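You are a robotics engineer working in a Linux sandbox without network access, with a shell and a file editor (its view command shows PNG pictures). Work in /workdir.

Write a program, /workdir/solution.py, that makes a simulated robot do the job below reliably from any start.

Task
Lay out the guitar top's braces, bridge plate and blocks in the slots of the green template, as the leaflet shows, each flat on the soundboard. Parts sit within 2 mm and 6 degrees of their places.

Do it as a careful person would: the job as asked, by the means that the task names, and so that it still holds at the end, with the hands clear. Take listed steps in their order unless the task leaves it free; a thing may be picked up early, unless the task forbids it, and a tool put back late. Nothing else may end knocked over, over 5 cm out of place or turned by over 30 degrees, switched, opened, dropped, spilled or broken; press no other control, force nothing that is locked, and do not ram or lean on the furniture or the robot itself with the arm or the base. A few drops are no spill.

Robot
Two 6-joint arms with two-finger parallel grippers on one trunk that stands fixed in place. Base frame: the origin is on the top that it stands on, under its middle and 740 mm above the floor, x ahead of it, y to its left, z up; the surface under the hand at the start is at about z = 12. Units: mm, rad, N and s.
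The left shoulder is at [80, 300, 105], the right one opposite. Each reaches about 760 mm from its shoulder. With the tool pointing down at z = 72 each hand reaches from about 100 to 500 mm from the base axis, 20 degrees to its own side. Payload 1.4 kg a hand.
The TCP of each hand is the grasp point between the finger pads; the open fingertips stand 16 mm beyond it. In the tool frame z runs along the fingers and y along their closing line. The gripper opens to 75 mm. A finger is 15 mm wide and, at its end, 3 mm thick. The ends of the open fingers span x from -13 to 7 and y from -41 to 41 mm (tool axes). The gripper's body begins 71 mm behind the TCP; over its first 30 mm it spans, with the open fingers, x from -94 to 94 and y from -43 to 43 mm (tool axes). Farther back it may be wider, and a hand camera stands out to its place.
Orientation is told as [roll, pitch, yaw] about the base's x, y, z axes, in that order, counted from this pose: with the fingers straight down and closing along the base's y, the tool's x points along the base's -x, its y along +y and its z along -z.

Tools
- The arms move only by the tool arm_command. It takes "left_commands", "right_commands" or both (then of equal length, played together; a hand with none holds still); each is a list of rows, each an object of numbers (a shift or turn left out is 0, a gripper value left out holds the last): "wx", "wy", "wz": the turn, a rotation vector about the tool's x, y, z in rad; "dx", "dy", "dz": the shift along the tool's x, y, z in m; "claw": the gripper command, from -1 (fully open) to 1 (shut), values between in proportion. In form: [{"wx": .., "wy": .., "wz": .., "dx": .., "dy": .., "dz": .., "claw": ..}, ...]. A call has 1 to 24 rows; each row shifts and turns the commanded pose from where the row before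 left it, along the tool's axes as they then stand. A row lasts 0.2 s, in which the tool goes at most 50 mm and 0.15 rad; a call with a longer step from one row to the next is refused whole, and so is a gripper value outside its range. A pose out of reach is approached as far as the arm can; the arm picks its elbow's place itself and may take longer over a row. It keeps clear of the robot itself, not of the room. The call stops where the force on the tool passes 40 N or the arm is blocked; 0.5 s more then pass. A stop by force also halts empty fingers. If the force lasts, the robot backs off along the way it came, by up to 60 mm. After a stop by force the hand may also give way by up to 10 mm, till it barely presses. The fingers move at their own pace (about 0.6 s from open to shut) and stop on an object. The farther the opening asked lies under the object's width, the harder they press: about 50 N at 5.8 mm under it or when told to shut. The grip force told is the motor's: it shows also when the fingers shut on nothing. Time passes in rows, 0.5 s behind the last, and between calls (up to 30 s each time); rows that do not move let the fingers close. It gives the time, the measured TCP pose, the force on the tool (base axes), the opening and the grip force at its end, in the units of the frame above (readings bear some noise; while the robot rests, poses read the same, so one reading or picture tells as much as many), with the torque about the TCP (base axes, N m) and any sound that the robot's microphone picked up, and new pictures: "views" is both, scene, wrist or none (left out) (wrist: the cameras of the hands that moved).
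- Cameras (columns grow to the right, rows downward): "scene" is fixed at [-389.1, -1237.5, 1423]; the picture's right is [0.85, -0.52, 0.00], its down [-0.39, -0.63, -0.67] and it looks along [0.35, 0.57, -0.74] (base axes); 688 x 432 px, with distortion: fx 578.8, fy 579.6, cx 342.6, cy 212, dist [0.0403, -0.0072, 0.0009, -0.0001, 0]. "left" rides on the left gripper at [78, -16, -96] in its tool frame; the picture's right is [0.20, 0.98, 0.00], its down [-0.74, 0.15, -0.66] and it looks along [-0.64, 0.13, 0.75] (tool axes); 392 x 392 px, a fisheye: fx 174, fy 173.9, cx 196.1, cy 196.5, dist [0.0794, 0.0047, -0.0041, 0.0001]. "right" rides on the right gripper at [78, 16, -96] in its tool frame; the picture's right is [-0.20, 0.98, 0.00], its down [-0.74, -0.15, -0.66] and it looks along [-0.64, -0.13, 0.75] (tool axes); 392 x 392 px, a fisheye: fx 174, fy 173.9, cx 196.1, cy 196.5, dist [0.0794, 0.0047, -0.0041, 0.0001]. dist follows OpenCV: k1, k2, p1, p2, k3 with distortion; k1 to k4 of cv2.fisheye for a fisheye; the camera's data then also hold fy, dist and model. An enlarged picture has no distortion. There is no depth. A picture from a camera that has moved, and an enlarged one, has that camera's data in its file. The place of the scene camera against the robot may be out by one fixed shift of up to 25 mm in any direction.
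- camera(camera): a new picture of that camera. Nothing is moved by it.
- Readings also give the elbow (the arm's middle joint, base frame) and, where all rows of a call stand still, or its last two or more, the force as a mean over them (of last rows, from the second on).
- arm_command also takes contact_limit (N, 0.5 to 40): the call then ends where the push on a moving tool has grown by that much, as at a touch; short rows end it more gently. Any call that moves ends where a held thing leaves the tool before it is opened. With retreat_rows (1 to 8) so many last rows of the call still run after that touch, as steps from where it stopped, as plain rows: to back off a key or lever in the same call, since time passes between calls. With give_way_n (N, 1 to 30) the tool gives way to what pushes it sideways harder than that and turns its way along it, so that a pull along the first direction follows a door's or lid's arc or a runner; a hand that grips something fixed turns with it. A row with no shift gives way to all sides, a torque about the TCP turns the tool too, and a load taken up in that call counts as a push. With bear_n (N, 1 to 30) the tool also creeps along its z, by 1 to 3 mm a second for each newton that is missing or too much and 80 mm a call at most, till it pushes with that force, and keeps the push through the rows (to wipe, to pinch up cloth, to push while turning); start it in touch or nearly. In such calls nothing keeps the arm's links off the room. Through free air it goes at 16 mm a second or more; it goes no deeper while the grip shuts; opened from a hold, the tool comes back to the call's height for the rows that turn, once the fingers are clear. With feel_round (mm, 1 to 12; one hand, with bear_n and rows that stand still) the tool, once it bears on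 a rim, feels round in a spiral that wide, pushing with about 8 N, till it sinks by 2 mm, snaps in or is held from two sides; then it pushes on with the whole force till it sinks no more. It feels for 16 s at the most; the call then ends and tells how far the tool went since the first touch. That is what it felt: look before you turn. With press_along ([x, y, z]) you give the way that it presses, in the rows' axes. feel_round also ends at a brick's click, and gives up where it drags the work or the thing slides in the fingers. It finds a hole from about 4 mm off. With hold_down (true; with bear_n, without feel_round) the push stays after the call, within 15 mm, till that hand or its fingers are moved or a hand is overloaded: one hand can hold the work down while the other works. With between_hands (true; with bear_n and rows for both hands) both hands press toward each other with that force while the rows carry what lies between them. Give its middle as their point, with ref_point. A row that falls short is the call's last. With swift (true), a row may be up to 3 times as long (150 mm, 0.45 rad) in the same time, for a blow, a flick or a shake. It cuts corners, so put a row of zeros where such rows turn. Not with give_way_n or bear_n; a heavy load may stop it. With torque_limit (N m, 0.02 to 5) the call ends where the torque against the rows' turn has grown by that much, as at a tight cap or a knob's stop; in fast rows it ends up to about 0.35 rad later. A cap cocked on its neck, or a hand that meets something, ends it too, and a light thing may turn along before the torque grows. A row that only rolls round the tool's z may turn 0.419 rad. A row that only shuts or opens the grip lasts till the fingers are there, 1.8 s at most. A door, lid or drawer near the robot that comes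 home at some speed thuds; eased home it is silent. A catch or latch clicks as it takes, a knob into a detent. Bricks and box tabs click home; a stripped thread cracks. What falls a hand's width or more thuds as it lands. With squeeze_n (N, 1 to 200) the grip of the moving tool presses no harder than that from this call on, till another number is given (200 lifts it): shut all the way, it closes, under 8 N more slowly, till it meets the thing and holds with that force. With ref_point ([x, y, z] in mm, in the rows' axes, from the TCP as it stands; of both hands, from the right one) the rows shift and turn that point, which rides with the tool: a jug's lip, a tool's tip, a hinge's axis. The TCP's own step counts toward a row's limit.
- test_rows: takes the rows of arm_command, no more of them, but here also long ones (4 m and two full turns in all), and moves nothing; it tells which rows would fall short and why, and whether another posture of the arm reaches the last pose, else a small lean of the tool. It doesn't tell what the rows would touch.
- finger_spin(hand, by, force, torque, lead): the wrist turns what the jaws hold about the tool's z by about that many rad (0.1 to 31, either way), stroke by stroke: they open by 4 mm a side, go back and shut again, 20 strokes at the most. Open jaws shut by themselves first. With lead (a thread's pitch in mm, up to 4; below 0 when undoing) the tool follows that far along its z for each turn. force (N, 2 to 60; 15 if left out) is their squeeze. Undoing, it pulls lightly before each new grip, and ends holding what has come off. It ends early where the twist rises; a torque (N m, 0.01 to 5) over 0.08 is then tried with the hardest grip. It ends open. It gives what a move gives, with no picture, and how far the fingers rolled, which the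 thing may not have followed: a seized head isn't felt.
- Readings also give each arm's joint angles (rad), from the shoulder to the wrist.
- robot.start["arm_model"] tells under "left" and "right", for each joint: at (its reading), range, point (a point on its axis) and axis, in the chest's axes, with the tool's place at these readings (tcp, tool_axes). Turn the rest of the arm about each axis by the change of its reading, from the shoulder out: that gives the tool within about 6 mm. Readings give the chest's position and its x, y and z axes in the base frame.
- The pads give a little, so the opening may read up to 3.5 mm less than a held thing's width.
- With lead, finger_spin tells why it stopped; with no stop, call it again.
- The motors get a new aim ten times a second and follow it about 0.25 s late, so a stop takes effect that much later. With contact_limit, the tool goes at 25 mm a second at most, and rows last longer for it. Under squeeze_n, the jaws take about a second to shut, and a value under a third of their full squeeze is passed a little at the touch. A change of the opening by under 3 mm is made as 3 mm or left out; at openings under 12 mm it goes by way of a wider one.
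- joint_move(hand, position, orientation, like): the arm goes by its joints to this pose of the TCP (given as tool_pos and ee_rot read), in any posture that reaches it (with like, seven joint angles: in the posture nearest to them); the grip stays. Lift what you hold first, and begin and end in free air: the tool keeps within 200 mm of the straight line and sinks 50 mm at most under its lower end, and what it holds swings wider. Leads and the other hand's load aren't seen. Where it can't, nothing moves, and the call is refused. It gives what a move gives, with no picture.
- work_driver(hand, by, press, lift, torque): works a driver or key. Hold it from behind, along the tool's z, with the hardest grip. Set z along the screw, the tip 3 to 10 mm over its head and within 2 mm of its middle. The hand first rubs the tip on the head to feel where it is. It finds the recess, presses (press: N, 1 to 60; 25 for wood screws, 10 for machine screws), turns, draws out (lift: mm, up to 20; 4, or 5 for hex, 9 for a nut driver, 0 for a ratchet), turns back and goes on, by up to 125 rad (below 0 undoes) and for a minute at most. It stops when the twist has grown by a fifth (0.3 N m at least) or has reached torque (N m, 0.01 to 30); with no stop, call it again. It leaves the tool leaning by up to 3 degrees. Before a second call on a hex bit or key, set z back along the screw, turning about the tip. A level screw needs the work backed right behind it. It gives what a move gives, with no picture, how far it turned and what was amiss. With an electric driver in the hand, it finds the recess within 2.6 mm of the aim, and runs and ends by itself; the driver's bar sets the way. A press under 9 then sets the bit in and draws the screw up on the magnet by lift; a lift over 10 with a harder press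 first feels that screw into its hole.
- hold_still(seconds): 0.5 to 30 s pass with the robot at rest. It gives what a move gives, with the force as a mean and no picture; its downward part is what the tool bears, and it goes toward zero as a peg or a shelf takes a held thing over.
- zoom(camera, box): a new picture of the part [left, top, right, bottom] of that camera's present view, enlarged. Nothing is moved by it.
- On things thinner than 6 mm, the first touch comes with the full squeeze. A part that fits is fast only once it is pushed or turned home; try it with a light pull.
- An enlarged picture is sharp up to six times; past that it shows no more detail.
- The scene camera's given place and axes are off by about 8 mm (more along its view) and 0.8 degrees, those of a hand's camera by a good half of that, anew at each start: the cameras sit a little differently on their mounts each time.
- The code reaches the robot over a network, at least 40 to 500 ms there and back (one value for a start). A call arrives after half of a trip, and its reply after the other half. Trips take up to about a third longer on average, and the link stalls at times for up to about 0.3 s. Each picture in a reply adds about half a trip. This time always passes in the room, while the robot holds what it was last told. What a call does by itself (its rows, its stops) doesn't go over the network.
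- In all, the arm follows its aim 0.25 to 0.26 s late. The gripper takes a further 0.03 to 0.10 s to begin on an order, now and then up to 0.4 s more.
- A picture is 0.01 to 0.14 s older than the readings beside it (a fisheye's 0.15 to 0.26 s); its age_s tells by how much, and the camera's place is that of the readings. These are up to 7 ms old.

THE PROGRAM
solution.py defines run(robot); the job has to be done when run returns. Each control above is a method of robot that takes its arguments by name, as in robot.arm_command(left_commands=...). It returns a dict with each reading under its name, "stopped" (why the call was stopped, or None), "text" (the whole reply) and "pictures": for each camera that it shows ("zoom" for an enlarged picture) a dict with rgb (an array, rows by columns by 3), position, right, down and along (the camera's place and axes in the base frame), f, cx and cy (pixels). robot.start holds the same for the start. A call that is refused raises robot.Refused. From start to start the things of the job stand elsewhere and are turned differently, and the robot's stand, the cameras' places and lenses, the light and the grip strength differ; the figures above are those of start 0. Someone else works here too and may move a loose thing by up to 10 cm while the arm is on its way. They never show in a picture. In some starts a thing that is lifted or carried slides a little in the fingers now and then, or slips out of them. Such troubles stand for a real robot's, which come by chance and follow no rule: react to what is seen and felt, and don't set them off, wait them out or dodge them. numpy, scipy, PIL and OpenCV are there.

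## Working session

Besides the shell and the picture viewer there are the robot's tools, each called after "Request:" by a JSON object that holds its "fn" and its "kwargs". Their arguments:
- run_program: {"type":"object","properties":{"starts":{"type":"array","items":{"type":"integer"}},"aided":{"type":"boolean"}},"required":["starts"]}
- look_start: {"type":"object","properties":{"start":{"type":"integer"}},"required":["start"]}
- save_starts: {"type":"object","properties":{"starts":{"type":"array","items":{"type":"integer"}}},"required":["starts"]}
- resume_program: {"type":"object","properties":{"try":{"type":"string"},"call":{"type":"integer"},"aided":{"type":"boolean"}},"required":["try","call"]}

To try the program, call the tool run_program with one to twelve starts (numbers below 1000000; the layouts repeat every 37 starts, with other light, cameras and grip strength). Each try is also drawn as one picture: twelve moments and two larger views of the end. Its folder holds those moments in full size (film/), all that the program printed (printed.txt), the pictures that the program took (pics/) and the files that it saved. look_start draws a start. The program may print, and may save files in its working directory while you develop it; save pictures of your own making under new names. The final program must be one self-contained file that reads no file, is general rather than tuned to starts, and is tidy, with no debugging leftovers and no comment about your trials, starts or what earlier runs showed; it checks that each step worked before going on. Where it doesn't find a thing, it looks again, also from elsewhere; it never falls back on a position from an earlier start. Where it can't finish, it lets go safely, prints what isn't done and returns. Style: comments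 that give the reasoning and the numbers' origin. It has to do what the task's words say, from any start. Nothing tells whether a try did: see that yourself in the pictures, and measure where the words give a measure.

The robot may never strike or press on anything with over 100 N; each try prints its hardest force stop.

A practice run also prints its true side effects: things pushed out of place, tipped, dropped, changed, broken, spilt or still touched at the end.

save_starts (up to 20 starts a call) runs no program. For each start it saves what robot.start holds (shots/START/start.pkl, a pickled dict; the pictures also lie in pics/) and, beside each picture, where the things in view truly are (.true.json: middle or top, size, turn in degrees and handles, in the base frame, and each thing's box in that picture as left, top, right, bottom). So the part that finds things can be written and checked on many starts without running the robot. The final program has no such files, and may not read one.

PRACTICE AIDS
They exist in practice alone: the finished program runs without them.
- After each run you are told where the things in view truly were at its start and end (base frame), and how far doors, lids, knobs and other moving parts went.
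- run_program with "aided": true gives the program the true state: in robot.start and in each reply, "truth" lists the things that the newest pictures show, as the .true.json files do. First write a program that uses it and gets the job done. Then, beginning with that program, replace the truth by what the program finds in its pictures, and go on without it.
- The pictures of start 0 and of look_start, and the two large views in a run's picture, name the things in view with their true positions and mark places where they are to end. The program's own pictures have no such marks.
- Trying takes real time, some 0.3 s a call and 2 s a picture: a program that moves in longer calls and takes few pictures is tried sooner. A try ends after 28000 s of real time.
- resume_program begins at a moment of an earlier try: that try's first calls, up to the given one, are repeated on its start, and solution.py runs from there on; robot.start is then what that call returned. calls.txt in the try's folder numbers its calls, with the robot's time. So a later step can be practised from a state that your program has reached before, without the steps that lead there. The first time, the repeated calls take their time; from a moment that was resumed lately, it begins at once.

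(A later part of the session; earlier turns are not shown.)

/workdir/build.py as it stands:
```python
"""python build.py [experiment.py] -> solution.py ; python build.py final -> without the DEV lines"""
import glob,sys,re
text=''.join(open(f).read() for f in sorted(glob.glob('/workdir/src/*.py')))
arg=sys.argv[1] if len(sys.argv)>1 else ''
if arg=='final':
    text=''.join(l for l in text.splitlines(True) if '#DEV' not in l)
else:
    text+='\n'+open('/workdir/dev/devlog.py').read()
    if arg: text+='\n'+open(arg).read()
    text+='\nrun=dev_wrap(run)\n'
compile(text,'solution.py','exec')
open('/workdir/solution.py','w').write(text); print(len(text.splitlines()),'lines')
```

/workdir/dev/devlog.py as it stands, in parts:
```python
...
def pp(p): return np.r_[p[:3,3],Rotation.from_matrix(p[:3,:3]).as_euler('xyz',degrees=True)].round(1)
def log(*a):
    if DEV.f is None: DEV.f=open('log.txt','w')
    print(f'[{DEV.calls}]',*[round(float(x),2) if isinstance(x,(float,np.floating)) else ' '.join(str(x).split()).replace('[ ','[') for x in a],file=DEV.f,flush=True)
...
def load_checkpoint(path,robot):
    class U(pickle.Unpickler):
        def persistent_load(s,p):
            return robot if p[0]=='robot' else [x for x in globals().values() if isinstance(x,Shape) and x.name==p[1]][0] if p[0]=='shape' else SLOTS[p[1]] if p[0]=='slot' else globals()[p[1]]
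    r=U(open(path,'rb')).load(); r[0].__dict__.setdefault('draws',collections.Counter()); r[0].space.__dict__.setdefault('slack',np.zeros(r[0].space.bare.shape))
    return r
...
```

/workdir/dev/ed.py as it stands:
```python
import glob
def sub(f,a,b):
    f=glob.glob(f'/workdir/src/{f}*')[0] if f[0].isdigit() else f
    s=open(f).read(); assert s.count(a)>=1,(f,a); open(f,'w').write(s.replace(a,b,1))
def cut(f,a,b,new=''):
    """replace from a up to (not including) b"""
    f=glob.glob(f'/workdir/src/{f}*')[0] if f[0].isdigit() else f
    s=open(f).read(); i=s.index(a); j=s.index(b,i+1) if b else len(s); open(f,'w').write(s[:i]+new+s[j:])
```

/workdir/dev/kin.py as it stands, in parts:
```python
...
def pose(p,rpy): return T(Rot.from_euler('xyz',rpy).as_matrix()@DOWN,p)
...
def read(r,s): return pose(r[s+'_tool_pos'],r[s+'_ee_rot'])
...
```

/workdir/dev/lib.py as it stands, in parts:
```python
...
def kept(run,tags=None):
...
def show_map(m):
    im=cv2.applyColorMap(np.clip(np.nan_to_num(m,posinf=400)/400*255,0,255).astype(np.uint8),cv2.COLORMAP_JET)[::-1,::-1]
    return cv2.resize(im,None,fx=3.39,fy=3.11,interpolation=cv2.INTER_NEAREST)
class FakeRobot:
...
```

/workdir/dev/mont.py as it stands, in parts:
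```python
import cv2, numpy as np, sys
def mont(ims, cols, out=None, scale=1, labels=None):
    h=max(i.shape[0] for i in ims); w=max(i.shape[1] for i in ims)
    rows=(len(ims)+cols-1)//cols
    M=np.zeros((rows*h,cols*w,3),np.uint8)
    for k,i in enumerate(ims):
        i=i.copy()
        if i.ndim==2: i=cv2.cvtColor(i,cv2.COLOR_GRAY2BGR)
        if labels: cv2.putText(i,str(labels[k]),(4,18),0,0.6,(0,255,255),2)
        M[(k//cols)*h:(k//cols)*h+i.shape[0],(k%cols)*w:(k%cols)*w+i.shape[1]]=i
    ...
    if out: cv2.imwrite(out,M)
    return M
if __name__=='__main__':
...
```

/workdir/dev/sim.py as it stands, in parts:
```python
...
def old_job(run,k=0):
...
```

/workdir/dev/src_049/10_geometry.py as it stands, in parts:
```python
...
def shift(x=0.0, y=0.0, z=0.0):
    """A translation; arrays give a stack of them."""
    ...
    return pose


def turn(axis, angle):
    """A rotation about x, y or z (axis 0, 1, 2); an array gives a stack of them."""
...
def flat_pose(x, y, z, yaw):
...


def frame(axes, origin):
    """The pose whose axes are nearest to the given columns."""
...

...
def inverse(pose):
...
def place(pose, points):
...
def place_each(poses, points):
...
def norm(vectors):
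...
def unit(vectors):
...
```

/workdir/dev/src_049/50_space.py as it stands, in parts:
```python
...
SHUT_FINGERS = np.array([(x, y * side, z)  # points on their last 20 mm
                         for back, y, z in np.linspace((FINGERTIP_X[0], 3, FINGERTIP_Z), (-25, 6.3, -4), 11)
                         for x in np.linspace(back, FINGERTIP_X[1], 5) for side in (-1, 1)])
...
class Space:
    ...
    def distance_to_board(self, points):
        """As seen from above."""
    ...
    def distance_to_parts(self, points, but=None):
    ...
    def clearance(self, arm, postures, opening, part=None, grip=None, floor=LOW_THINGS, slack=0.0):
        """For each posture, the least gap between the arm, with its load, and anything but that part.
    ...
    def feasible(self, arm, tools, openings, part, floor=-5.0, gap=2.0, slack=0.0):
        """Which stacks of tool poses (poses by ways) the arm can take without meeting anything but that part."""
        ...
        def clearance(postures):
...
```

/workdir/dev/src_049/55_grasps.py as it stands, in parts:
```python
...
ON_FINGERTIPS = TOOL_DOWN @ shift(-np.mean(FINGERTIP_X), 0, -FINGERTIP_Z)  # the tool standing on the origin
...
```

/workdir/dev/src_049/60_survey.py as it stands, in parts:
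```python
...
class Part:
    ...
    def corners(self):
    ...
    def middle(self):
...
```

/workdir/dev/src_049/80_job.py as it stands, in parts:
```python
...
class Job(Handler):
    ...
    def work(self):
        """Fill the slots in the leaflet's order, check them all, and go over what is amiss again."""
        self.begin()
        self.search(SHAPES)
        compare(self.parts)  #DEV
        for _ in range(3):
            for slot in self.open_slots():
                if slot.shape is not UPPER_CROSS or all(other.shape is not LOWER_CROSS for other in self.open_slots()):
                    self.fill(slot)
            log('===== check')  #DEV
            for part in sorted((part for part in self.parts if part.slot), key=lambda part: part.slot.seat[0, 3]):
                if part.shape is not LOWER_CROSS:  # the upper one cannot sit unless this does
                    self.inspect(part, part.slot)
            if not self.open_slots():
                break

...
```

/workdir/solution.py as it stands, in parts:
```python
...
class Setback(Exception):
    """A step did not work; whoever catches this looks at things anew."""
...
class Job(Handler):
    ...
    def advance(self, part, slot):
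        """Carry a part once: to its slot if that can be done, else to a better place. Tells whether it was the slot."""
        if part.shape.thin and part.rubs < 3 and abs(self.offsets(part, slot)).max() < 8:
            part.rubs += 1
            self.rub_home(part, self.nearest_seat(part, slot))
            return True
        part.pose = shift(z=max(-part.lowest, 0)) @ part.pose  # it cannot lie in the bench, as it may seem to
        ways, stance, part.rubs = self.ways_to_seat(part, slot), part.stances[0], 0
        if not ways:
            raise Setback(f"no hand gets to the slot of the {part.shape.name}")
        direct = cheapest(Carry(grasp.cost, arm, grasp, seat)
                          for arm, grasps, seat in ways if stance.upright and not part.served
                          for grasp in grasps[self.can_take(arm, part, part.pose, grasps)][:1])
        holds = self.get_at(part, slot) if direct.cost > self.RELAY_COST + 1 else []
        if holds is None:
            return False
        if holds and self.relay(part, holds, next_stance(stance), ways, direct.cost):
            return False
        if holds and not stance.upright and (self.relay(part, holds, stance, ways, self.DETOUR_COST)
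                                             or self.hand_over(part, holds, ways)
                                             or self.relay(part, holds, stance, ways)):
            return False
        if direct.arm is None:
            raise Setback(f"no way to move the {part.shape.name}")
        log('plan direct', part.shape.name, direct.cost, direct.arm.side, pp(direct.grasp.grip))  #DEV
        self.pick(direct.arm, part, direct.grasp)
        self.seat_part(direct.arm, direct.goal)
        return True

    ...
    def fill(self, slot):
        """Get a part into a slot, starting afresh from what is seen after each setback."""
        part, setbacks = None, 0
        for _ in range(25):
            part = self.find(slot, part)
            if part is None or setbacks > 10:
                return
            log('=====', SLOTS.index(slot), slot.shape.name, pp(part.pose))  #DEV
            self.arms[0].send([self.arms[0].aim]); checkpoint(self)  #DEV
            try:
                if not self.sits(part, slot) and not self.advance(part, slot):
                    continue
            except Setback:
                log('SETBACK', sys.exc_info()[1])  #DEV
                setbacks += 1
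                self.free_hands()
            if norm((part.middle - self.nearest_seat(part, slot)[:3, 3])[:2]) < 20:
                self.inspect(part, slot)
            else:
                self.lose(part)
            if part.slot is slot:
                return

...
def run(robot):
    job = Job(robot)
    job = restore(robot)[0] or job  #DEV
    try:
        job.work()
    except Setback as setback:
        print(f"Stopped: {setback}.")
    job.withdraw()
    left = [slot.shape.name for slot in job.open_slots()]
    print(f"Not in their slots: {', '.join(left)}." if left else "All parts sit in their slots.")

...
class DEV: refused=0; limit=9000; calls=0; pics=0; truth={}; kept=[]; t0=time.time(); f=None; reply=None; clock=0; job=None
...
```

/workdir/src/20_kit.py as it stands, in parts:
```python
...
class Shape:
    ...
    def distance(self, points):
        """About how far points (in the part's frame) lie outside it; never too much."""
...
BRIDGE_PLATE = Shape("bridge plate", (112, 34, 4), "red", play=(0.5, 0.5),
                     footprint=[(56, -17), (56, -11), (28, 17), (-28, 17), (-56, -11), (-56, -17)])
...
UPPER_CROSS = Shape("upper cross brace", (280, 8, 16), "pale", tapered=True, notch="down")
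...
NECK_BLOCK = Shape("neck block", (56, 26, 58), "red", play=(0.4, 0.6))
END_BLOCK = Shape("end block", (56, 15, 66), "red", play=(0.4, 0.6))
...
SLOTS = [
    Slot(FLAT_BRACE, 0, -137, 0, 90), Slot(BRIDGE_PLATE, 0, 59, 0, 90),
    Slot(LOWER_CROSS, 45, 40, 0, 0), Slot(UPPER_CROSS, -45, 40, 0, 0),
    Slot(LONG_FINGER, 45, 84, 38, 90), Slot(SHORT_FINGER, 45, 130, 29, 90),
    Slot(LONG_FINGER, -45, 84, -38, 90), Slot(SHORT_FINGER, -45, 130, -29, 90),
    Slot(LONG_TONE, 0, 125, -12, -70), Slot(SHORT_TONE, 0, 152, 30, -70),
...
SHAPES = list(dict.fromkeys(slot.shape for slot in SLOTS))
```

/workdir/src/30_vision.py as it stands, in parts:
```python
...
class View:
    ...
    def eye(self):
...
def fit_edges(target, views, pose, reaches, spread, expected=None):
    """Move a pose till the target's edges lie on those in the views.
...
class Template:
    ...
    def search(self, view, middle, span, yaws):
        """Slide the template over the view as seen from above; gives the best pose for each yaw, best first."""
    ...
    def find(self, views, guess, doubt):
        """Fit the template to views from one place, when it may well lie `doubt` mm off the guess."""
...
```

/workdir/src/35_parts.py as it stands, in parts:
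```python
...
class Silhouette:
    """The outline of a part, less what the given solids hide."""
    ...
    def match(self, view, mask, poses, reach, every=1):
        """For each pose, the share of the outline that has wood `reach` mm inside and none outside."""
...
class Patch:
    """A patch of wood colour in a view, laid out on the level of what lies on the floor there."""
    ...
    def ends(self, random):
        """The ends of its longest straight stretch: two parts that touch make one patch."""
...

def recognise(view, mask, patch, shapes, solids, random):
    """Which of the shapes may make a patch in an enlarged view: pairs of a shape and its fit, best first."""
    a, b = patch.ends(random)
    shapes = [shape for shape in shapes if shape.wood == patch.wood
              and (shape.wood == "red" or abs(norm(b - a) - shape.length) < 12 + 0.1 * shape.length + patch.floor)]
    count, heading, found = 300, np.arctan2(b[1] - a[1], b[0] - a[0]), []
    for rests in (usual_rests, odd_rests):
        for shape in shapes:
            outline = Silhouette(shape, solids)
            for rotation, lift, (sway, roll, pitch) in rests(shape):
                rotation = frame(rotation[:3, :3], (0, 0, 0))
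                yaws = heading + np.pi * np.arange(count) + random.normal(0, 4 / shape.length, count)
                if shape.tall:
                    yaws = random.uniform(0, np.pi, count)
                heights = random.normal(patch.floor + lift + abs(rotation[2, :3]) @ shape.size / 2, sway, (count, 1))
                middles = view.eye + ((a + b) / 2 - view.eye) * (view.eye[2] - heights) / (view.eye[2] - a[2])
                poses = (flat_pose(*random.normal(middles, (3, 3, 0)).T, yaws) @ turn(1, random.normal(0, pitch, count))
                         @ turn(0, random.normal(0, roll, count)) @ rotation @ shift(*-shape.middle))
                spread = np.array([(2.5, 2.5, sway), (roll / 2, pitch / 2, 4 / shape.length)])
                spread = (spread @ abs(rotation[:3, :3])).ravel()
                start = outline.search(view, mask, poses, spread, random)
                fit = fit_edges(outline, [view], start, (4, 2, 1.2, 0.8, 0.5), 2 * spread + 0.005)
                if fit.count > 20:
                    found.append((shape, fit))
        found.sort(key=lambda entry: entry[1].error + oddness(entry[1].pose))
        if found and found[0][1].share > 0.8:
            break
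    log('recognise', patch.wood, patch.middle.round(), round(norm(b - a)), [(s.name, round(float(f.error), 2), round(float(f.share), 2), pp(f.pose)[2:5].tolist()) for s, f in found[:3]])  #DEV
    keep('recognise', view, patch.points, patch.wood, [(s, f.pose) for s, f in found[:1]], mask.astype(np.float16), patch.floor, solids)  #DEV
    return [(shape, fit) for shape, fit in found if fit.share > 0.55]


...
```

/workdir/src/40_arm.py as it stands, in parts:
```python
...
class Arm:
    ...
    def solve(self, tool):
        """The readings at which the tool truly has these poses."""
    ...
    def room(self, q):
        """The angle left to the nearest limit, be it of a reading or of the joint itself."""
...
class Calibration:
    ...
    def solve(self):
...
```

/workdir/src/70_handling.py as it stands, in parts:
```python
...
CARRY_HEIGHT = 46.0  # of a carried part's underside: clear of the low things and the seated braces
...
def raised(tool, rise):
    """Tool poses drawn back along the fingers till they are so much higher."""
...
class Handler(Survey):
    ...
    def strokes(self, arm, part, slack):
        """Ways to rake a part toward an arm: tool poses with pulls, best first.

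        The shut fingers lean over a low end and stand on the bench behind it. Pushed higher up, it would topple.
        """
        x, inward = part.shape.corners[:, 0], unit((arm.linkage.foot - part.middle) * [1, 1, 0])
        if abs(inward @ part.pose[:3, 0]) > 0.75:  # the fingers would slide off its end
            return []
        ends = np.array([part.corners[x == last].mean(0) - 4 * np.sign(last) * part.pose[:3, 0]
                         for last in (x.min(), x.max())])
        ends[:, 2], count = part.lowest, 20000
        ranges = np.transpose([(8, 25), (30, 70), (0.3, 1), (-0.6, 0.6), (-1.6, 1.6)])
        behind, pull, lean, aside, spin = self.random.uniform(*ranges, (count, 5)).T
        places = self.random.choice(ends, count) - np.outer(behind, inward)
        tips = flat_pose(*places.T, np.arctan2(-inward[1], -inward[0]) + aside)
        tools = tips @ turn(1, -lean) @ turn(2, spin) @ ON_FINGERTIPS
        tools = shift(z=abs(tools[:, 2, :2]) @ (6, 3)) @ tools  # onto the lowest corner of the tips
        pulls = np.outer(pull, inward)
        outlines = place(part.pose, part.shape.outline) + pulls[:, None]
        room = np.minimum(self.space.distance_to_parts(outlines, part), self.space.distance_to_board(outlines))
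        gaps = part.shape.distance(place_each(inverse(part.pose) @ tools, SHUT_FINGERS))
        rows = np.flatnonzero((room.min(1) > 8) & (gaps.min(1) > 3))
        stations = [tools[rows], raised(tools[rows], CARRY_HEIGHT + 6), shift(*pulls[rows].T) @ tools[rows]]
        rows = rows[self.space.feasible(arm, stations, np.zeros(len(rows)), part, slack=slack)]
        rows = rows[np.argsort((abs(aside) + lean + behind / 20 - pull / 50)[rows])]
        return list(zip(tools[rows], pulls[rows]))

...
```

View /workdir/view/a.png

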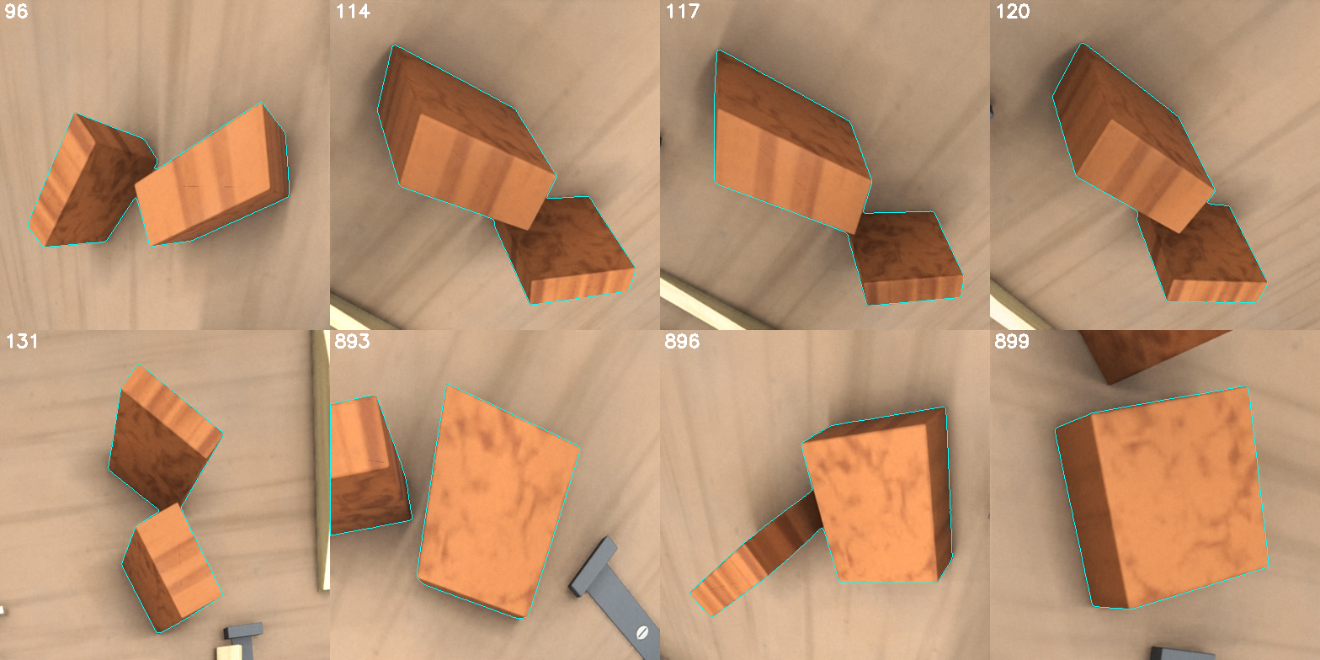

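```bash
cd /workdir; python - <<'E'
import glob,re
for d in sorted(glob.glob('runs/04[5-9]_*')):
    try: L=open(d+'/log.txt').read().splitlines()
    except: continue
    f=[l for l in L if 'FOUND' in l]
    if not f: continue
    top=[]
    for l in L:
        m=re.match(r'\[(\d+)\] ===== (\d+) .*\[(.*)\]',l)
        if m:
            v=[float(x) for x in m[3].split()]
            if max(abs(v[3]),abs(v[4]))>20 and not (m[2]=='0' and abs(v[3])<60): top.append(f'{m[1]}:{m[2]}')
    first=int(f[0][1:f[0].index(']')])
    ex=sum('explore' in l for l in L if l.startswith('[') and l[1:l.index(']')].isdigit() and int(l[1:l.index(']')])<first)
    if len(f)<13 or top or ex: print(d[5:],'found',len(f),'at',first,'explore',ex,'toppled',top)
E
```

```text
047_start51 found 13 at 150 explore 0 toppled ['188:0']
048_start69 found 11 at 200 explore 18 toppled ['902:11']
```

```bash
cd /workdir; PYTHONPATH=dev python - <<'E'
from ed import *
cut('35','def recognise(','''        found.sort(''','''def recognise(view, mask, patch, shapes, solids, random):
    """Which of the shapes may make a patch in an enlarged view: pairs of a shape and its fit, best first."""
    a, b = patch.ends(random)
    shapes = [shape for shape in shapes if shape.wood == patch.wood
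              and (shape.wood == "red" or abs(norm(b - a) - shape.length) < 12 + 0.1 * shape.length + patch.floor)]
    count, heading, found = 300, np.arctan2(b[1] - a[1], b[0] - a[0]), []
    whole = [(a + b) / 2]
    # Two blocks that overlap in the view make one patch, so its halves are tried too.
    sides = np.sign((patch.points - patch.points.mean(0)) @ (b - a))
    halves = [patch.points[sides == side].mean(0) for side in (-1, 1) if patch.wood == "red"]
    for rests, centres in ((usual_rests, whole), (usual_rests, halves), (odd_rests, whole)):
        for shape, centre in itertools.product(shapes, centres):
            outline = Silhouette(shape, solids)
            for rotation, lift, (sway, roll, pitch) in rests(shape):
                rotation = frame(rotation[:3, :3], (0, 0, 0))
                yaws = heading + np.pi * np.arange(count) + random.normal(0, 4 / shape.length, count)
                if shape.tall:
                    yaws = random.uniform(0, np.pi, count)
                heights = random.normal(patch.floor + lift + abs(rotation[2, :3]) @ shape.size / 2, sway, (count, 1))
                middles = view.eye + (centre - view.eye) * (view.eye[2] - heights) / (view.eye[2] - a[2])
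                poses = (flat_pose(*random.normal(middles, (3, 3, 0)).T, yaws) @ turn(1, random.normal(0, pitch, count))
                         @ turn(0, random.normal(0, roll, count)) @ rotation @ shift(*-shape.middle))
                spread = np.array([(2.5, 2.5, sway), (roll / 2, pitch / 2, 4 / shape.length)])
                spread = (spread @ abs(rotation[:3, :3])).ravel()
                start = outline.search(view, mask, poses, spread, random)
                fit = fit_edges(outline, [view], start, (4, 2, 1.2, 0.8, 0.5), 2 * spread + 0.005)
                if fit.count > 20:
                    found.append((shape, fit))
''')
E
cd dev; cat > t63.py <<'E'
from lib import *
rng=np.random.default_rng(0)
for e in kept('048_start69',lambda t,n:t=='recognise' and n in (96,114,117,120,131,134,141,896)):
    tag,n,view,points,wood,found,mask,floor,solids=e
    p=Patch.__new__(Patch); p.points,p.wood,p.floor,p.middle=points,wood,floor,points.mean(0)
    for k in range(2):
        t=time.time(); print(n,end=' '); recognise(view,mask.astype(np.float32),p,[NECK_BLOCK,END_BLOCK,BRIDGE_PLATE],solids,rng); 
    print(round(time.time()-t,1))
E
python t63.py | cut -c1-250
```

```text
96 recognise red [393. 494.  20.] 161 [('neck block', 0.59, 0.94, [-0.5, 0.3, 0.3]), ('end block', 0.6, 0.93, [-1.1, 0.3, 0.1]), ('neck block', 1.19, 0.94, [24.1, 66.3, -88.8])]
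96 recognise red [393. 494.  20.] 161 [('neck block', 0.58, 0.94, [-0.6, 0.3, 0.3]), ('end block', 0.59, 0.93, [-1.0, 0.4, 0.2]), ('neck block', 1.18, 0.94, [24.1, 66.9, -88.7])]
1.3
114 recognise red [389. 497.  20.] 185 [('neck block', 0.89, 0.87, [1.3, 0.5, 0.2]), ('end block', 1.05, 0.84, [0.7, 0.6, -0.0]), ('neck block', 1.86, 0.76, [27.5, 69.0, -88.0])]
114 recognise red [389. 497.  20.] 185 [('neck block', 0.9, 0.87, [1.2, 0.5, 0.2]), ('end block', 1.02, 0.84, [0.7, 0.7, -0.1]), ('neck block', 2.08, 0.71, [26.7, 75.9, -89.1])]
1.6
117 recognise red [381. 496.  20.] 159 [('end block', 0.81, 0.89, [-0.7, 0.5, -0.0]), ('neck block', 0.82, 0.88, [0.0, 0.5, 0.3]), ('end block', 2.17, 0.68, [-6.0, -0.2, -0.5])]
117 recognise red [381. 496.  20.] 159 [('end block', 0.8, 0.89, [-0.7, 0.5, 0.0]), ('neck block', 0.85, 0.88, [-0.1, 0.5, 0.4]), ('end block', 2.19, 0.68, [-6.0, -0.2, -0.4])]
1.6
120 recognise red [390. 499.  20.] 190 [('neck block', 1.15, 0.83, [1.3, 0.6, -0.1]), ('end block', 1.2, 0.81, [0.2, 0.7, 0.0]), ('neck block', 2.06, 0.77, [28.7, 55.8, -88.4])]
120 recognise red [390. 499.  20.] 190 [('neck block', 1.1, 0.83, [1.5, 0.6, 0.1]), ('end block', 1.2, 0.81, [0.2, 0.7, 0.0]), ('neck block', 1.97, 0.79, [28.0, 58.4, -88.2])]
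1.3
131 recognise red [408. 492.  20.] 164 [('end block', 0.75, 0.91, [-0.5, 0.4, -0.2]), ('neck block', 1.38, 0.79, [-0.2, 0.6, -0.1]), ('neck block', 1.65, 0.76, [14.6, 96.0, -89.2])]
131 recognise red [408. 492.  20.] 164 [('end block', 0.74, 0.91, [-0.5, 0.4, -0.2]), ('neck block', 1.33, 0.79, [-0.5, 0.6, 0.0]), ('end block', 2.47, 0.62, [-5.7, -0.0, -0.7])]
1.6
134 recognise red [326. 885.  20.] 101 [('end block', 2.45, 0.53, [7.2, 0.5, 0.2]), ('neck block', 2.5, 0.53, [-3.7, 0.2, 0.2]), ('neck block', 2.51, 0.53, [30.4, -13.8, -89.9])]
134 recognise red [326. 885.  20.] 101 [('neck block', 2.47, 0.53, [-3.3, 0.3, 0.2]), ('end block', 2.51, 0.53, [7.9, 0.3, 0.1]), ('neck block', 2.49, 0.53, [28.9, 71.6, -89.4])]
3.9
141 recognise red [338. 877.  20.] 105 [('end block', 2.59, 0.55, [-8.5, 75.2, 11.5]), ('neck block', 3.21, 0.37, [-0.3, 0.1, 0.6]), ('end block', 3.29, 0.37, [7.3, 0.3, -0.5])]
141 recognise red [338. 877.  20.] 105 [('neck block', 2.5, 0.54, [-14.3, 72.0, 12.7]), ('neck block', 2.96, 0.45, [8.2, -8.0, -20.7]), ('neck block', 3.33, 0.36, [0.3, -0.4, -0.5])]
3.5
896 recognise red [384. 467.  20.] 196 [('end block', 0.96, 0.85, [1.3, 0.3, 0.1]), ('end block', 1.5, 0.78, [36.0, 100.7, -89.7]), ('neck block', 3.47, 0.37, [-0.2, 0.4, 0.0])]
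896 recognise red [384. 467.  20.] 196 [('end block', 0.93, 0.85, [0.4, 0.3, -0.2]), ('neck block', 3.56, 0.35, [1.4, 0.1, 0.3]), ('end block', 3.26, 0.42, [32.9, 142.6, -89.4])]
0.5
```

```bash
cd /workdir; PYTHONPATH=dev python - <<'E'
from ed import *
sub('80','''        self.search(SHAPES)
''','''        self.search(SHAPES)
        for slot in SLOTS:
            if slot.shape.tall:  # a block that is not known could be knocked over by what is carried past
                self.find(slot)
''')
E
cd dev; cat > t64.py <<'E'
from sim import *
j=old_job('049_start97',0)
p=[p for p in j.parts if p.middle[0]>590 and p.middle[1]<-600][0]; arm=j.arms[1]
for o in list(j.parts):
    if o.shape in (BRIDGE_PLATE,UPPER_CROSS): j.parts.remove(o)
base=p.pose.copy(); out=unit((p.middle-arm.linkage.foot)*[1,1,0])
print(pp(base), out@base[:3,0])
for d in (-10,0,5,10,20,30):
    p.pose=shift(*(d*out))@base
    r=[j.strokes(arm,p,s) for s in (0,10,20)]
    print(d,[len(x) for x in r], [(pp(x[0][0]),arm.solve(x[0][0]).round(2)) for x in r if x][-1:])
p.pose=base
sp=j.space; im=show_map(np.where(sp.free_from>40,sp.free_from,sp.heights*3))
def px(pt): 
    i=(pt-sp.CORNER)/10; return (int((230-i[1])*3.39),int((125-i[0])*3.11))
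for o in j.parts: cv2.line(im,px(o.corners[0]),px(o.corners[1]),(255,255,255),2)
cv2.imwrite('/workdir/view/a.png',im)
E
rm -f ../view/a.png; python t64.py | cut -c1-250
```

```text
[ 617.2 -690.5    2.1    0.1   -0.3 -111.5] 0.23405085503713405
-10 [0, 0, 0] []
0 [0, 0, 0] []
5 [0, 0, 0] []
10 [0, 0, 0] []
20 [0, 0, 0] []
30 [0, 0, 0] []
```

View /workdir/view/a.png

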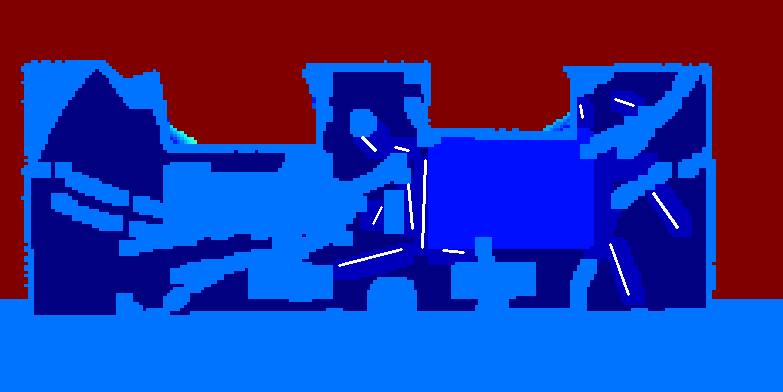

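```bash
cd /workdir/dev; ls ../runs/049_start97/cp | sort -n | tr '\n' ' '; cat > t64.py <<'E'
from sim import *
j=load_checkpoint('/workdir/runs/049_start97/cp/566.pkl',FakeRobot(None))[0]
p=[p for p in j.parts if p.middle[0]>590 and p.middle[1]<-600][0]; arm=j.arms[1]
base=p.pose.copy(); out=unit((p.middle-arm.linkage.foot)*[1,1,0])
print(pp(base), out@base[:3,0])
F=j.space.feasible
def feas(arm,st,op,part,slack):
    q=arm.solve(np.array(st)); r=(arm.room(q)>0.05); g=r.all(0)
    c=np.array([j.space.clearance(arm,x[g],op[g],part,floor=-5,slack=slack) for x in q]) if g.any() else np.zeros((3,1))
    print('   n',len(op),'room',r.sum(1),g.sum(),'clear',(c>2).sum(1),c.max(1).round(1),c.min(0).max().round(1))
    return F(arm,st,op,part,slack=slack)
j.space.feasible=feas
for d in (-10,0,5,10,20,30):
    p.pose=shift(*(d*out))@base
    r=[j.strokes(arm,p,s) for s in (0,20)]
    print(d,[len(x) for x in r], [(pp(x[0][0]),arm.solve(x[0][0]).round(2)) for x in r if x][-1:])
E
python t64.py | cut -c1-250
```

```text
index.txt 154.pkl 192.pkl 231.pkl 271.pkl 315.pkl 343.pkl 387.pkl 422.pkl 450.pkl 490.pkl 527.pkl 566.pkl 583.pkl 603.pkl 639.pkl 705.pkl 745.pkl 786.pkl 818.pkl 863.pkl 909.pkl 950.pkl 1009.pkl [ 617.2 -690.5    2.1    0.1   -0.3 -111.5] 0.23405085503713405
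   n 5154 room [ 65 443 896] 65 clear [26 22 18] [ 8.  60.   7.9] 7.9
   n 5173 room [ 91 457 868] 91 clear [42 36 31] [ 8. 60.  8.] 7.9
-10 [11, 23] [(array([ 609.7, -713.6,   15.7, -131.1,    9.3, -133.7]), array([-0.58,  1.19,  0.47,  0.61, -0.03,  1.36]))]
   n 5158 room [ 24 339 642] 24 clear [ 7 10  7] [ 7.9 59.9  7.9] 7.9
   n 5241 room [ 30 335 624] 30 clear [ 7 14 11] [ 7.9 60.   7.9] 7.9
0 [4, 6] [(array([ 612.9, -722.1,   16.5, -131.2,   22.3, -120.3]), array([-0.68,  1.22,  0.4 ,  0.66,  0.38,  1.41]))]
   n 5129 room [ 33 274 533] 33 clear [ 8 10 10] [ 7.9 59.9  7.9] 7.0
   n 5242 room [ 22 277 551] 22 clear [2 7 3] [ 7.7 59.9  7.7] 7.7
5 [3, 1] [(array([ 621.4, -724.5,   15.2, -127.2,   11.7, -124.7]), array([-0.62,  1.2 ,  0.5 ,  0.5 ,  0.14,  1.45]))]
   n 5137 room [  8 217 427] 8 clear [1 3 2] [ 3.9 57.3  6.9] 3.9
   n 5177 room [  6 219 415] 6 clear [1 2 2] [ 7.9 59.9  7.9] 7.9
10 [1, 1] [(array([ 624.4, -727.4,   15.8, -127.7,   21.4, -129. ]), array([-0.64,  1.23,  0.42,  0.53,  0.19,  1.28]))]
   n 5213 room [  0 149 286] 0 clear [0 0 0] [0. 0. 0.] 0.0
   n 5153 room [  1 142 267] 1 clear [0 0 0] [-13.9  -7.  -32.9] -32.9
20 [0, 0] []
   n 5055 room [  0  94 168] 0 clear [0 0 0] [0. 0. 0.] 0.0
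   n 5164 room [  0 106 182] 0 clear [0 0 0] [0. 0. 0.] 0.0
30 [0, 0] []
```

```bash
cd /workdir/dev; cat > t65.py <<'E'
from sim import *
j=load_checkpoint('/workdir/runs/049_start97/cp/566.pkl',FakeRobot(None))[0]
part=[p for p in j.parts if p.middle[0]>590 and p.middle[1]<-600][0]; arm=j.arms[1]; self=j
base=part.pose.copy(); out=unit((part.middle-arm.linkage.foot)*[1,1,0])
for d in (0,10,20,30,45):
        part.pose=shift(*(d*out))@base; t=time.time()
        x, inward = part.shape.corners[:, 0], unit((arm.linkage.foot - part.middle) * [1, 1, 0])
        ends = np.array([part.corners[x == last].mean(0) - 4 * np.sign(last) * part.pose[:3, 0] for last in (x.min(), x.max())])
        ends[:, 2], count = part.lowest, 200000
        ranges = np.transpose([(6, 35), (15, 70), (0.3, 1.3), (-1, 1), (-2, 2)])
        P=self.random.uniform(*ranges, (count, 5)); behind, pull, lean, aside, spin = P.T
        places = self.random.choice(ends, count) - np.outer(behind, inward)
        tips = flat_pose(*places.T, np.arctan2(-inward[1], -inward[0]) + aside)
        tools = tips @ turn(1, -lean) @ turn(2, spin) @ ON_FINGERTIPS
        tools = shift(z=abs(tools[:, 2, :2]) @ (6, 3)) @ tools
        pulls = np.outer(pull, inward)
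        rows=np.flatnonzero(arm.room(arm.solve(tools))>0.05); n0=len(rows)
        gaps = part.shape.distance(place_each(inverse(part.pose) @ tools[rows], SHUT_FINGERS)); rows=rows[gaps.min(1)>3]; n1=len(rows)
        outlines = place(part.pose, part.shape.outline) + pulls[rows, None]
        room = np.minimum(self.space.distance_to_parts(outlines, part), self.space.distance_to_board(outlines)); rows=rows[room.min(1)>8]; n2=len(rows)
        stations = [tools[rows], raised(tools[rows], CARRY_HEIGHT + 6), shift(*pulls[rows].T) @ tools[rows]]
        rows = rows[self.space.feasible(arm, stations, np.zeros(len(rows)), part, slack=10)]
        print(d,n0,n1,n2,len(rows),round(time.time()-t,1))
        if len(rows): print(np.percentile(P[rows],[0,50,100],axis=0))
E
python t65.py | cut -c1-250
```

```text
0 43117 8306 8306 260 2.6
[[20.08 15.03  0.76 -0.47 -1.77]
 [30.52 38.08  0.93  0.15  1.37]
 [34.96 69.93  1.11  0.54  1.96]]
10 35833 6035 6035 136 1.5
[[25.28 16.07  0.8  -0.16  0.99]
 [31.1  36.02  0.96  0.2   1.41]
 [34.94 67.25  1.11  0.58  1.89]]
20 28045 4103 4103 33 1.2
[[26.74 15.52  0.87 -0.    1.06]
 [30.38 40.2   0.99  0.18  1.36]
 [34.99 66.99  1.11  0.47  1.74]]
30 21020 2547 2547 1 1.1
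[[29.26 28.75  1.    0.13  1.41]
 [29.26 28.75  1.    0.13  1.41]
 [29.26 28.75  1.    0.13  1.41]]
45 11305 755 755 0 0.5
```

```bash
cd /workdir; PYTHONPATH=dev python - <<'E'
from ed import *
sub('70','part.lowest, 20000','part.lowest, 60000')
sub('70','[(8, 25), (30, 70), (0.3, 1), (-0.6, 0.6), (-1.6, 1.6)]','[(8, 33), (30, 70), (0.3, 1.05), (-0.6, 0.6), (-1.7, 1.7)]')
E
python build.py; cd dev; time python t64.py | cut -c1-250; export OMP_NUM_THREADS=1; (timeout 500 python t61.py '047_start4*' 2 > /tmp/a.txt 2>&1 &  timeout 500 python t61.py '047_start5*' 2 > /tmp/b.txt 2>&1; wait); cat /tmp/a.txt /tmp/b.txt | cut -c1-260;  timeout 100 python t61.py '049_start97' 2
```

```text
2652 lines
[ 617.2 -690.5    2.1    0.1   -0.3 -111.5] 0.23405085503713405
   n 27557 room [1988 6175 8590] 1982 clear [ 597 1083  472] [ 8. 60.  8.] 8.0
   n 27314 room [1927 6068 8516] 1922 clear [ 698 1341  592] [ 8. 60.  8.] 8.0
-10 [231, 394] [(array([ 611.1, -716.6,   15.3,  133.3,   -2.5,   50.2]), array([-0.73,  1.22,  0.41,  0.69,  0.05, -1.55]))]
   n 27473 room [1105 5105 6986] 1103 clear [245 590 306] [ 8.  59.9  7.9] 7.9
   n 27460 room [1095 5106 6955] 1095 clear [288 700 428] [ 8.  59.9  8. ] 8.0
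0 [107, 173] [(array([ 620.8, -721.2,   14.8, -126.1,    9.8, -133.2]), array([-0.58,  1.21,  0.5 ,  0.47, -0.04,  1.36]))]
   n 27327 room [ 822 4787 6395] 822 clear [166 435 280] [ 8.  59.9  8. ] 8.0
   n 27186 room [ 788 4656 6251] 787 clear [215 508 307] [ 8.  59.9  7.9] 7.9
5 [86, 122] [(array([ 624.5, -725. ,   14.4, -127.3,    2.7, -123.8]), array([-0.6 ,  1.22,  0.46,  0.52,  0.03,  1.57]))]
   n 27508 room [ 546 4332 5674] 544 clear [117 279 196] [ 7.9 59.8  7.9] 7.9
   n 27475 room [ 513 4130 5548] 513 clear [128 348 231] [ 7.9 59.9  7.9] 7.9
10 [60, 73] [(array([ 627.3, -727. ,   14.8, -126.1,    9.6, -128.6]), array([-0.6 ,  1.25,  0.42,  0.51,  0.04,  1.42]))]
   n 27481 room [ 212 3543 4335] 212 clear [33 99 96] [ 7.7 59.8  7.9] 7.5
   n 27343 room [ 203 3470 4247] 203 clear [ 29 152 111] [ 7.8 59.8  7.8] 7.8
20 [21, 22] [(array([ 653. , -690.9,   14.5, -126.3,    5.6, -106.6]), array([-0.6 ,  1.22,  0.47,  0.53,  0.31,  1.71]))]
   n 27301 room [  42 2805 3069] 42 clear [12 27 13] [ 5.6 57.3  7.8] 1.6
   n 27280 room [  38 2666 3003] 38 clear [ 8 35 23] [ 7.4 58.8  7.8] 6.0
30 [0, 3] [(array([ 663.8, -693.8,   13.9, -123.1,    5.6, -123.4]), array([-0.52,  1.3 ,  0.36,  0.47,  0.  ,  1.49]))]
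047_start45 0:rr4dr0.0 1:rr4dr0.0 2:rl8*dl3.9 3:dr0.2 4:dr0.4 5:dr0.9 6:dr0.0 7:rr4Ldr0.5 8:dr0.0 9:dr0.0 10:dr0.0 11:dl0.6 12:dr0.8 31
047_start46 0:rl4dl0.1 1:rr3dr0.0 2:dr0.3 3:dr0.2 4:rr5*dr0.4 5:rl4dr0.8 6:dl1.9 7:dr0.0 8:dr0.0 9:dr0.0 10:dl1.1 11:dl0.1 12:rl6dr0.4 30
047_start47 0:rr4dr0.0 1:rr4dr0.0 2:rr7dr0.8 3:rr3dr0.3 4:dr0.4 5:dr0.7 6:rl3dr0.1 7:rl4dr0.0 8:dr1.0 9:dr0.1 10:dr0.1 11:dl0.6 12:dr0.8 26
047_start48 0:rl4dr0.0 1:rr4dr0.0 2:dr2.1 3:rr4dr0.2 4:dr0.6 5:dr1.1 6:dr0.0 7:dr1.6 8:dr0.0 9:dr0.0 10:dl1.3 11:dl0.6 12:dr0.8 14
047_start49 0:rl3dl0.1 1:rr3dr0.0 2:dr0.8 3:rr5*dr0.2 4:rr4rl4dr0.4 5:rl5*dr0.9 6:dr0.0 7:dr0.0 8:dr0.0 9:dr0.0 10:rl4dl0.2 11:dl0.1 12:rl4dr0.1 30
047_start50 0:rr4dr0.0 1:rr4dr0.0 2:dr0.8 3:dr0.5 4:rr5*dr0.4 5:dr0.9 6:rl4dr0.2 7:dr0.5 8:dr0.0 9:dr0.0 10:dr0.0 11:dl1.1 12:dr0.8 20
047_start51 0:rr3dr0.0 1:rr4dr0.0 2:dr0.8 3:rr6dr0.3 4:dr0.4 5:rl5*dr0.8 6:dr1.1 7:dr1.6 8:dr0.0 9:rr4*dr0.1 10:dr0.0 11:dl0.6 12:rl4dr0.6 35
047_start52 0:rr4dr0.1 1:rr4dr0.0 2:rl5dr1.8 3:dr0.2 4:dr0.4 5:dr1.1 6:dr0.3 7:rl3dr0.0 8:dr0.0 9:dr0.1 10:dr0.0 11:rl4dr0.0 12:dr0.1 35
047_start53 0:rl3dr0.0 1:rr3dr0.0 2:dr0.8 3:rr5*dr0.2 4:dr1.1 5:dr0.7 6:rl3dr0.0 7:dr0.5 8:dr0.0 9:dr0.0 10:dr0.4 11:dl0.6 12:dr1.1 12
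047_start54 0:rl3dr0.0 1:rr5dr0.0 2:dr0.3 3:dr0.2 4:dr0.2 5:dr0.6 6:rl4dr0.4 7:dr1.6 8:dr0.0 9:dr0.0 10:dr0.0 11:dl1.1 12:rl4Ldr0.1 20
047_start55 0:rl3dl0.1 1:rr3dr0.0 2:rl6dr0.7 3:dr0.2 4:dr0.2 5:dr0.6 6:rl4Ldr0.0 7:dr0.1 8:dr0.0 9:dr0.8 10:dl0.4 11:dl0.1 12:rl4dr1.1 28
047_start56 0:rl3dr0.0 1:rr4dr0.0 2:dr0.3 3:dr0.2 4:dr0.8 5:dr0.7 6:dr0.0 7:rr5*dr1.0 8:dr0.6 9:dr0.0 10:rl5*dr0.0 11:dr0.6 12:dr1.1 18
049_start97 0:rr4dr0.0 1:rr4dr0.0 2:rr5dr0.3 3:dr0.8 4:rr4dr0.4 5:rr6*dr0.7 6:RRrr5Ldr0.0 7:rr4dr0.0 8:dr0.0 9:rr4*dr0.1 10:dr0.2 11:dr0.0 12:dr1.1 34
real	0m34.689s
user	0m24.251s
sys	0m6.210s
```

```bash
cd /workdir; PYTHONPATH=dev python - <<'E'
from ed import *
sub('80','''            except Setback:
                log('SETBACK', sys.exc_info()[1])  #DEV
''','''            except Setback as setback:
                log('SETBACK', sys.exc_info()[1])  #DEV
                print(f"Setback with the {slot.shape.name}: {setback}.")
''')
sub('80','''            raise Setback(f"no hand gets to the slot of the {part.shape.name}")
''','''            raise Setback(f"no hand gets to the slot of the {part.shape.name}")
        if not stance.upright:
            print(f"The {part.shape.name} has to be set upright.")
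''')
E
rm -rf dev/src_050; cp -r src dev/src_050; python build.py final; cp solution.py dev/final_050.py; awk 'length($0)>120{print NR": "$0}' solution.py; grep -c DEV solution.py; tail -32 solution.py
```

```text
2513 lines
0
    def work(self):
        """Fill the slots in the leaflet's order, check them all, and go over what is amiss again."""
        self.begin()
        self.search(SHAPES)
        for slot in SLOTS:
            if slot.shape.tall:  # a block that is not known could be knocked over by what is carried past
                self.find(slot)
        for _ in range(3):
            for slot in self.open_slots():
                if slot.shape is not UPPER_CROSS or all(other.shape is not LOWER_CROSS for other in self.open_slots()):
                    self.fill(slot)
            for part in sorted((part for part in self.parts if part.slot), key=lambda part: part.slot.seat[0, 3]):
                if part.shape is not LOWER_CROSS:  # the upper one cannot sit unless this does
                    self.inspect(part, part.slot)
            if not self.open_slots():
                break

    def withdraw(self):
        for arm in self.arms * 2:
            with contextlib.suppress(Setback):
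                self.park(arm)


def run(robot):
    job = Job(robot)
    try:
        job.work()
    except Setback as setback:
        print(f"Stopped: {setback}.")
    job.withdraw()
    left = [slot.shape.name for slot in job.open_slots()]
    print(f"Not in their slots: {', '.join(left)}." if left else "All parts sit in their slots.")
```

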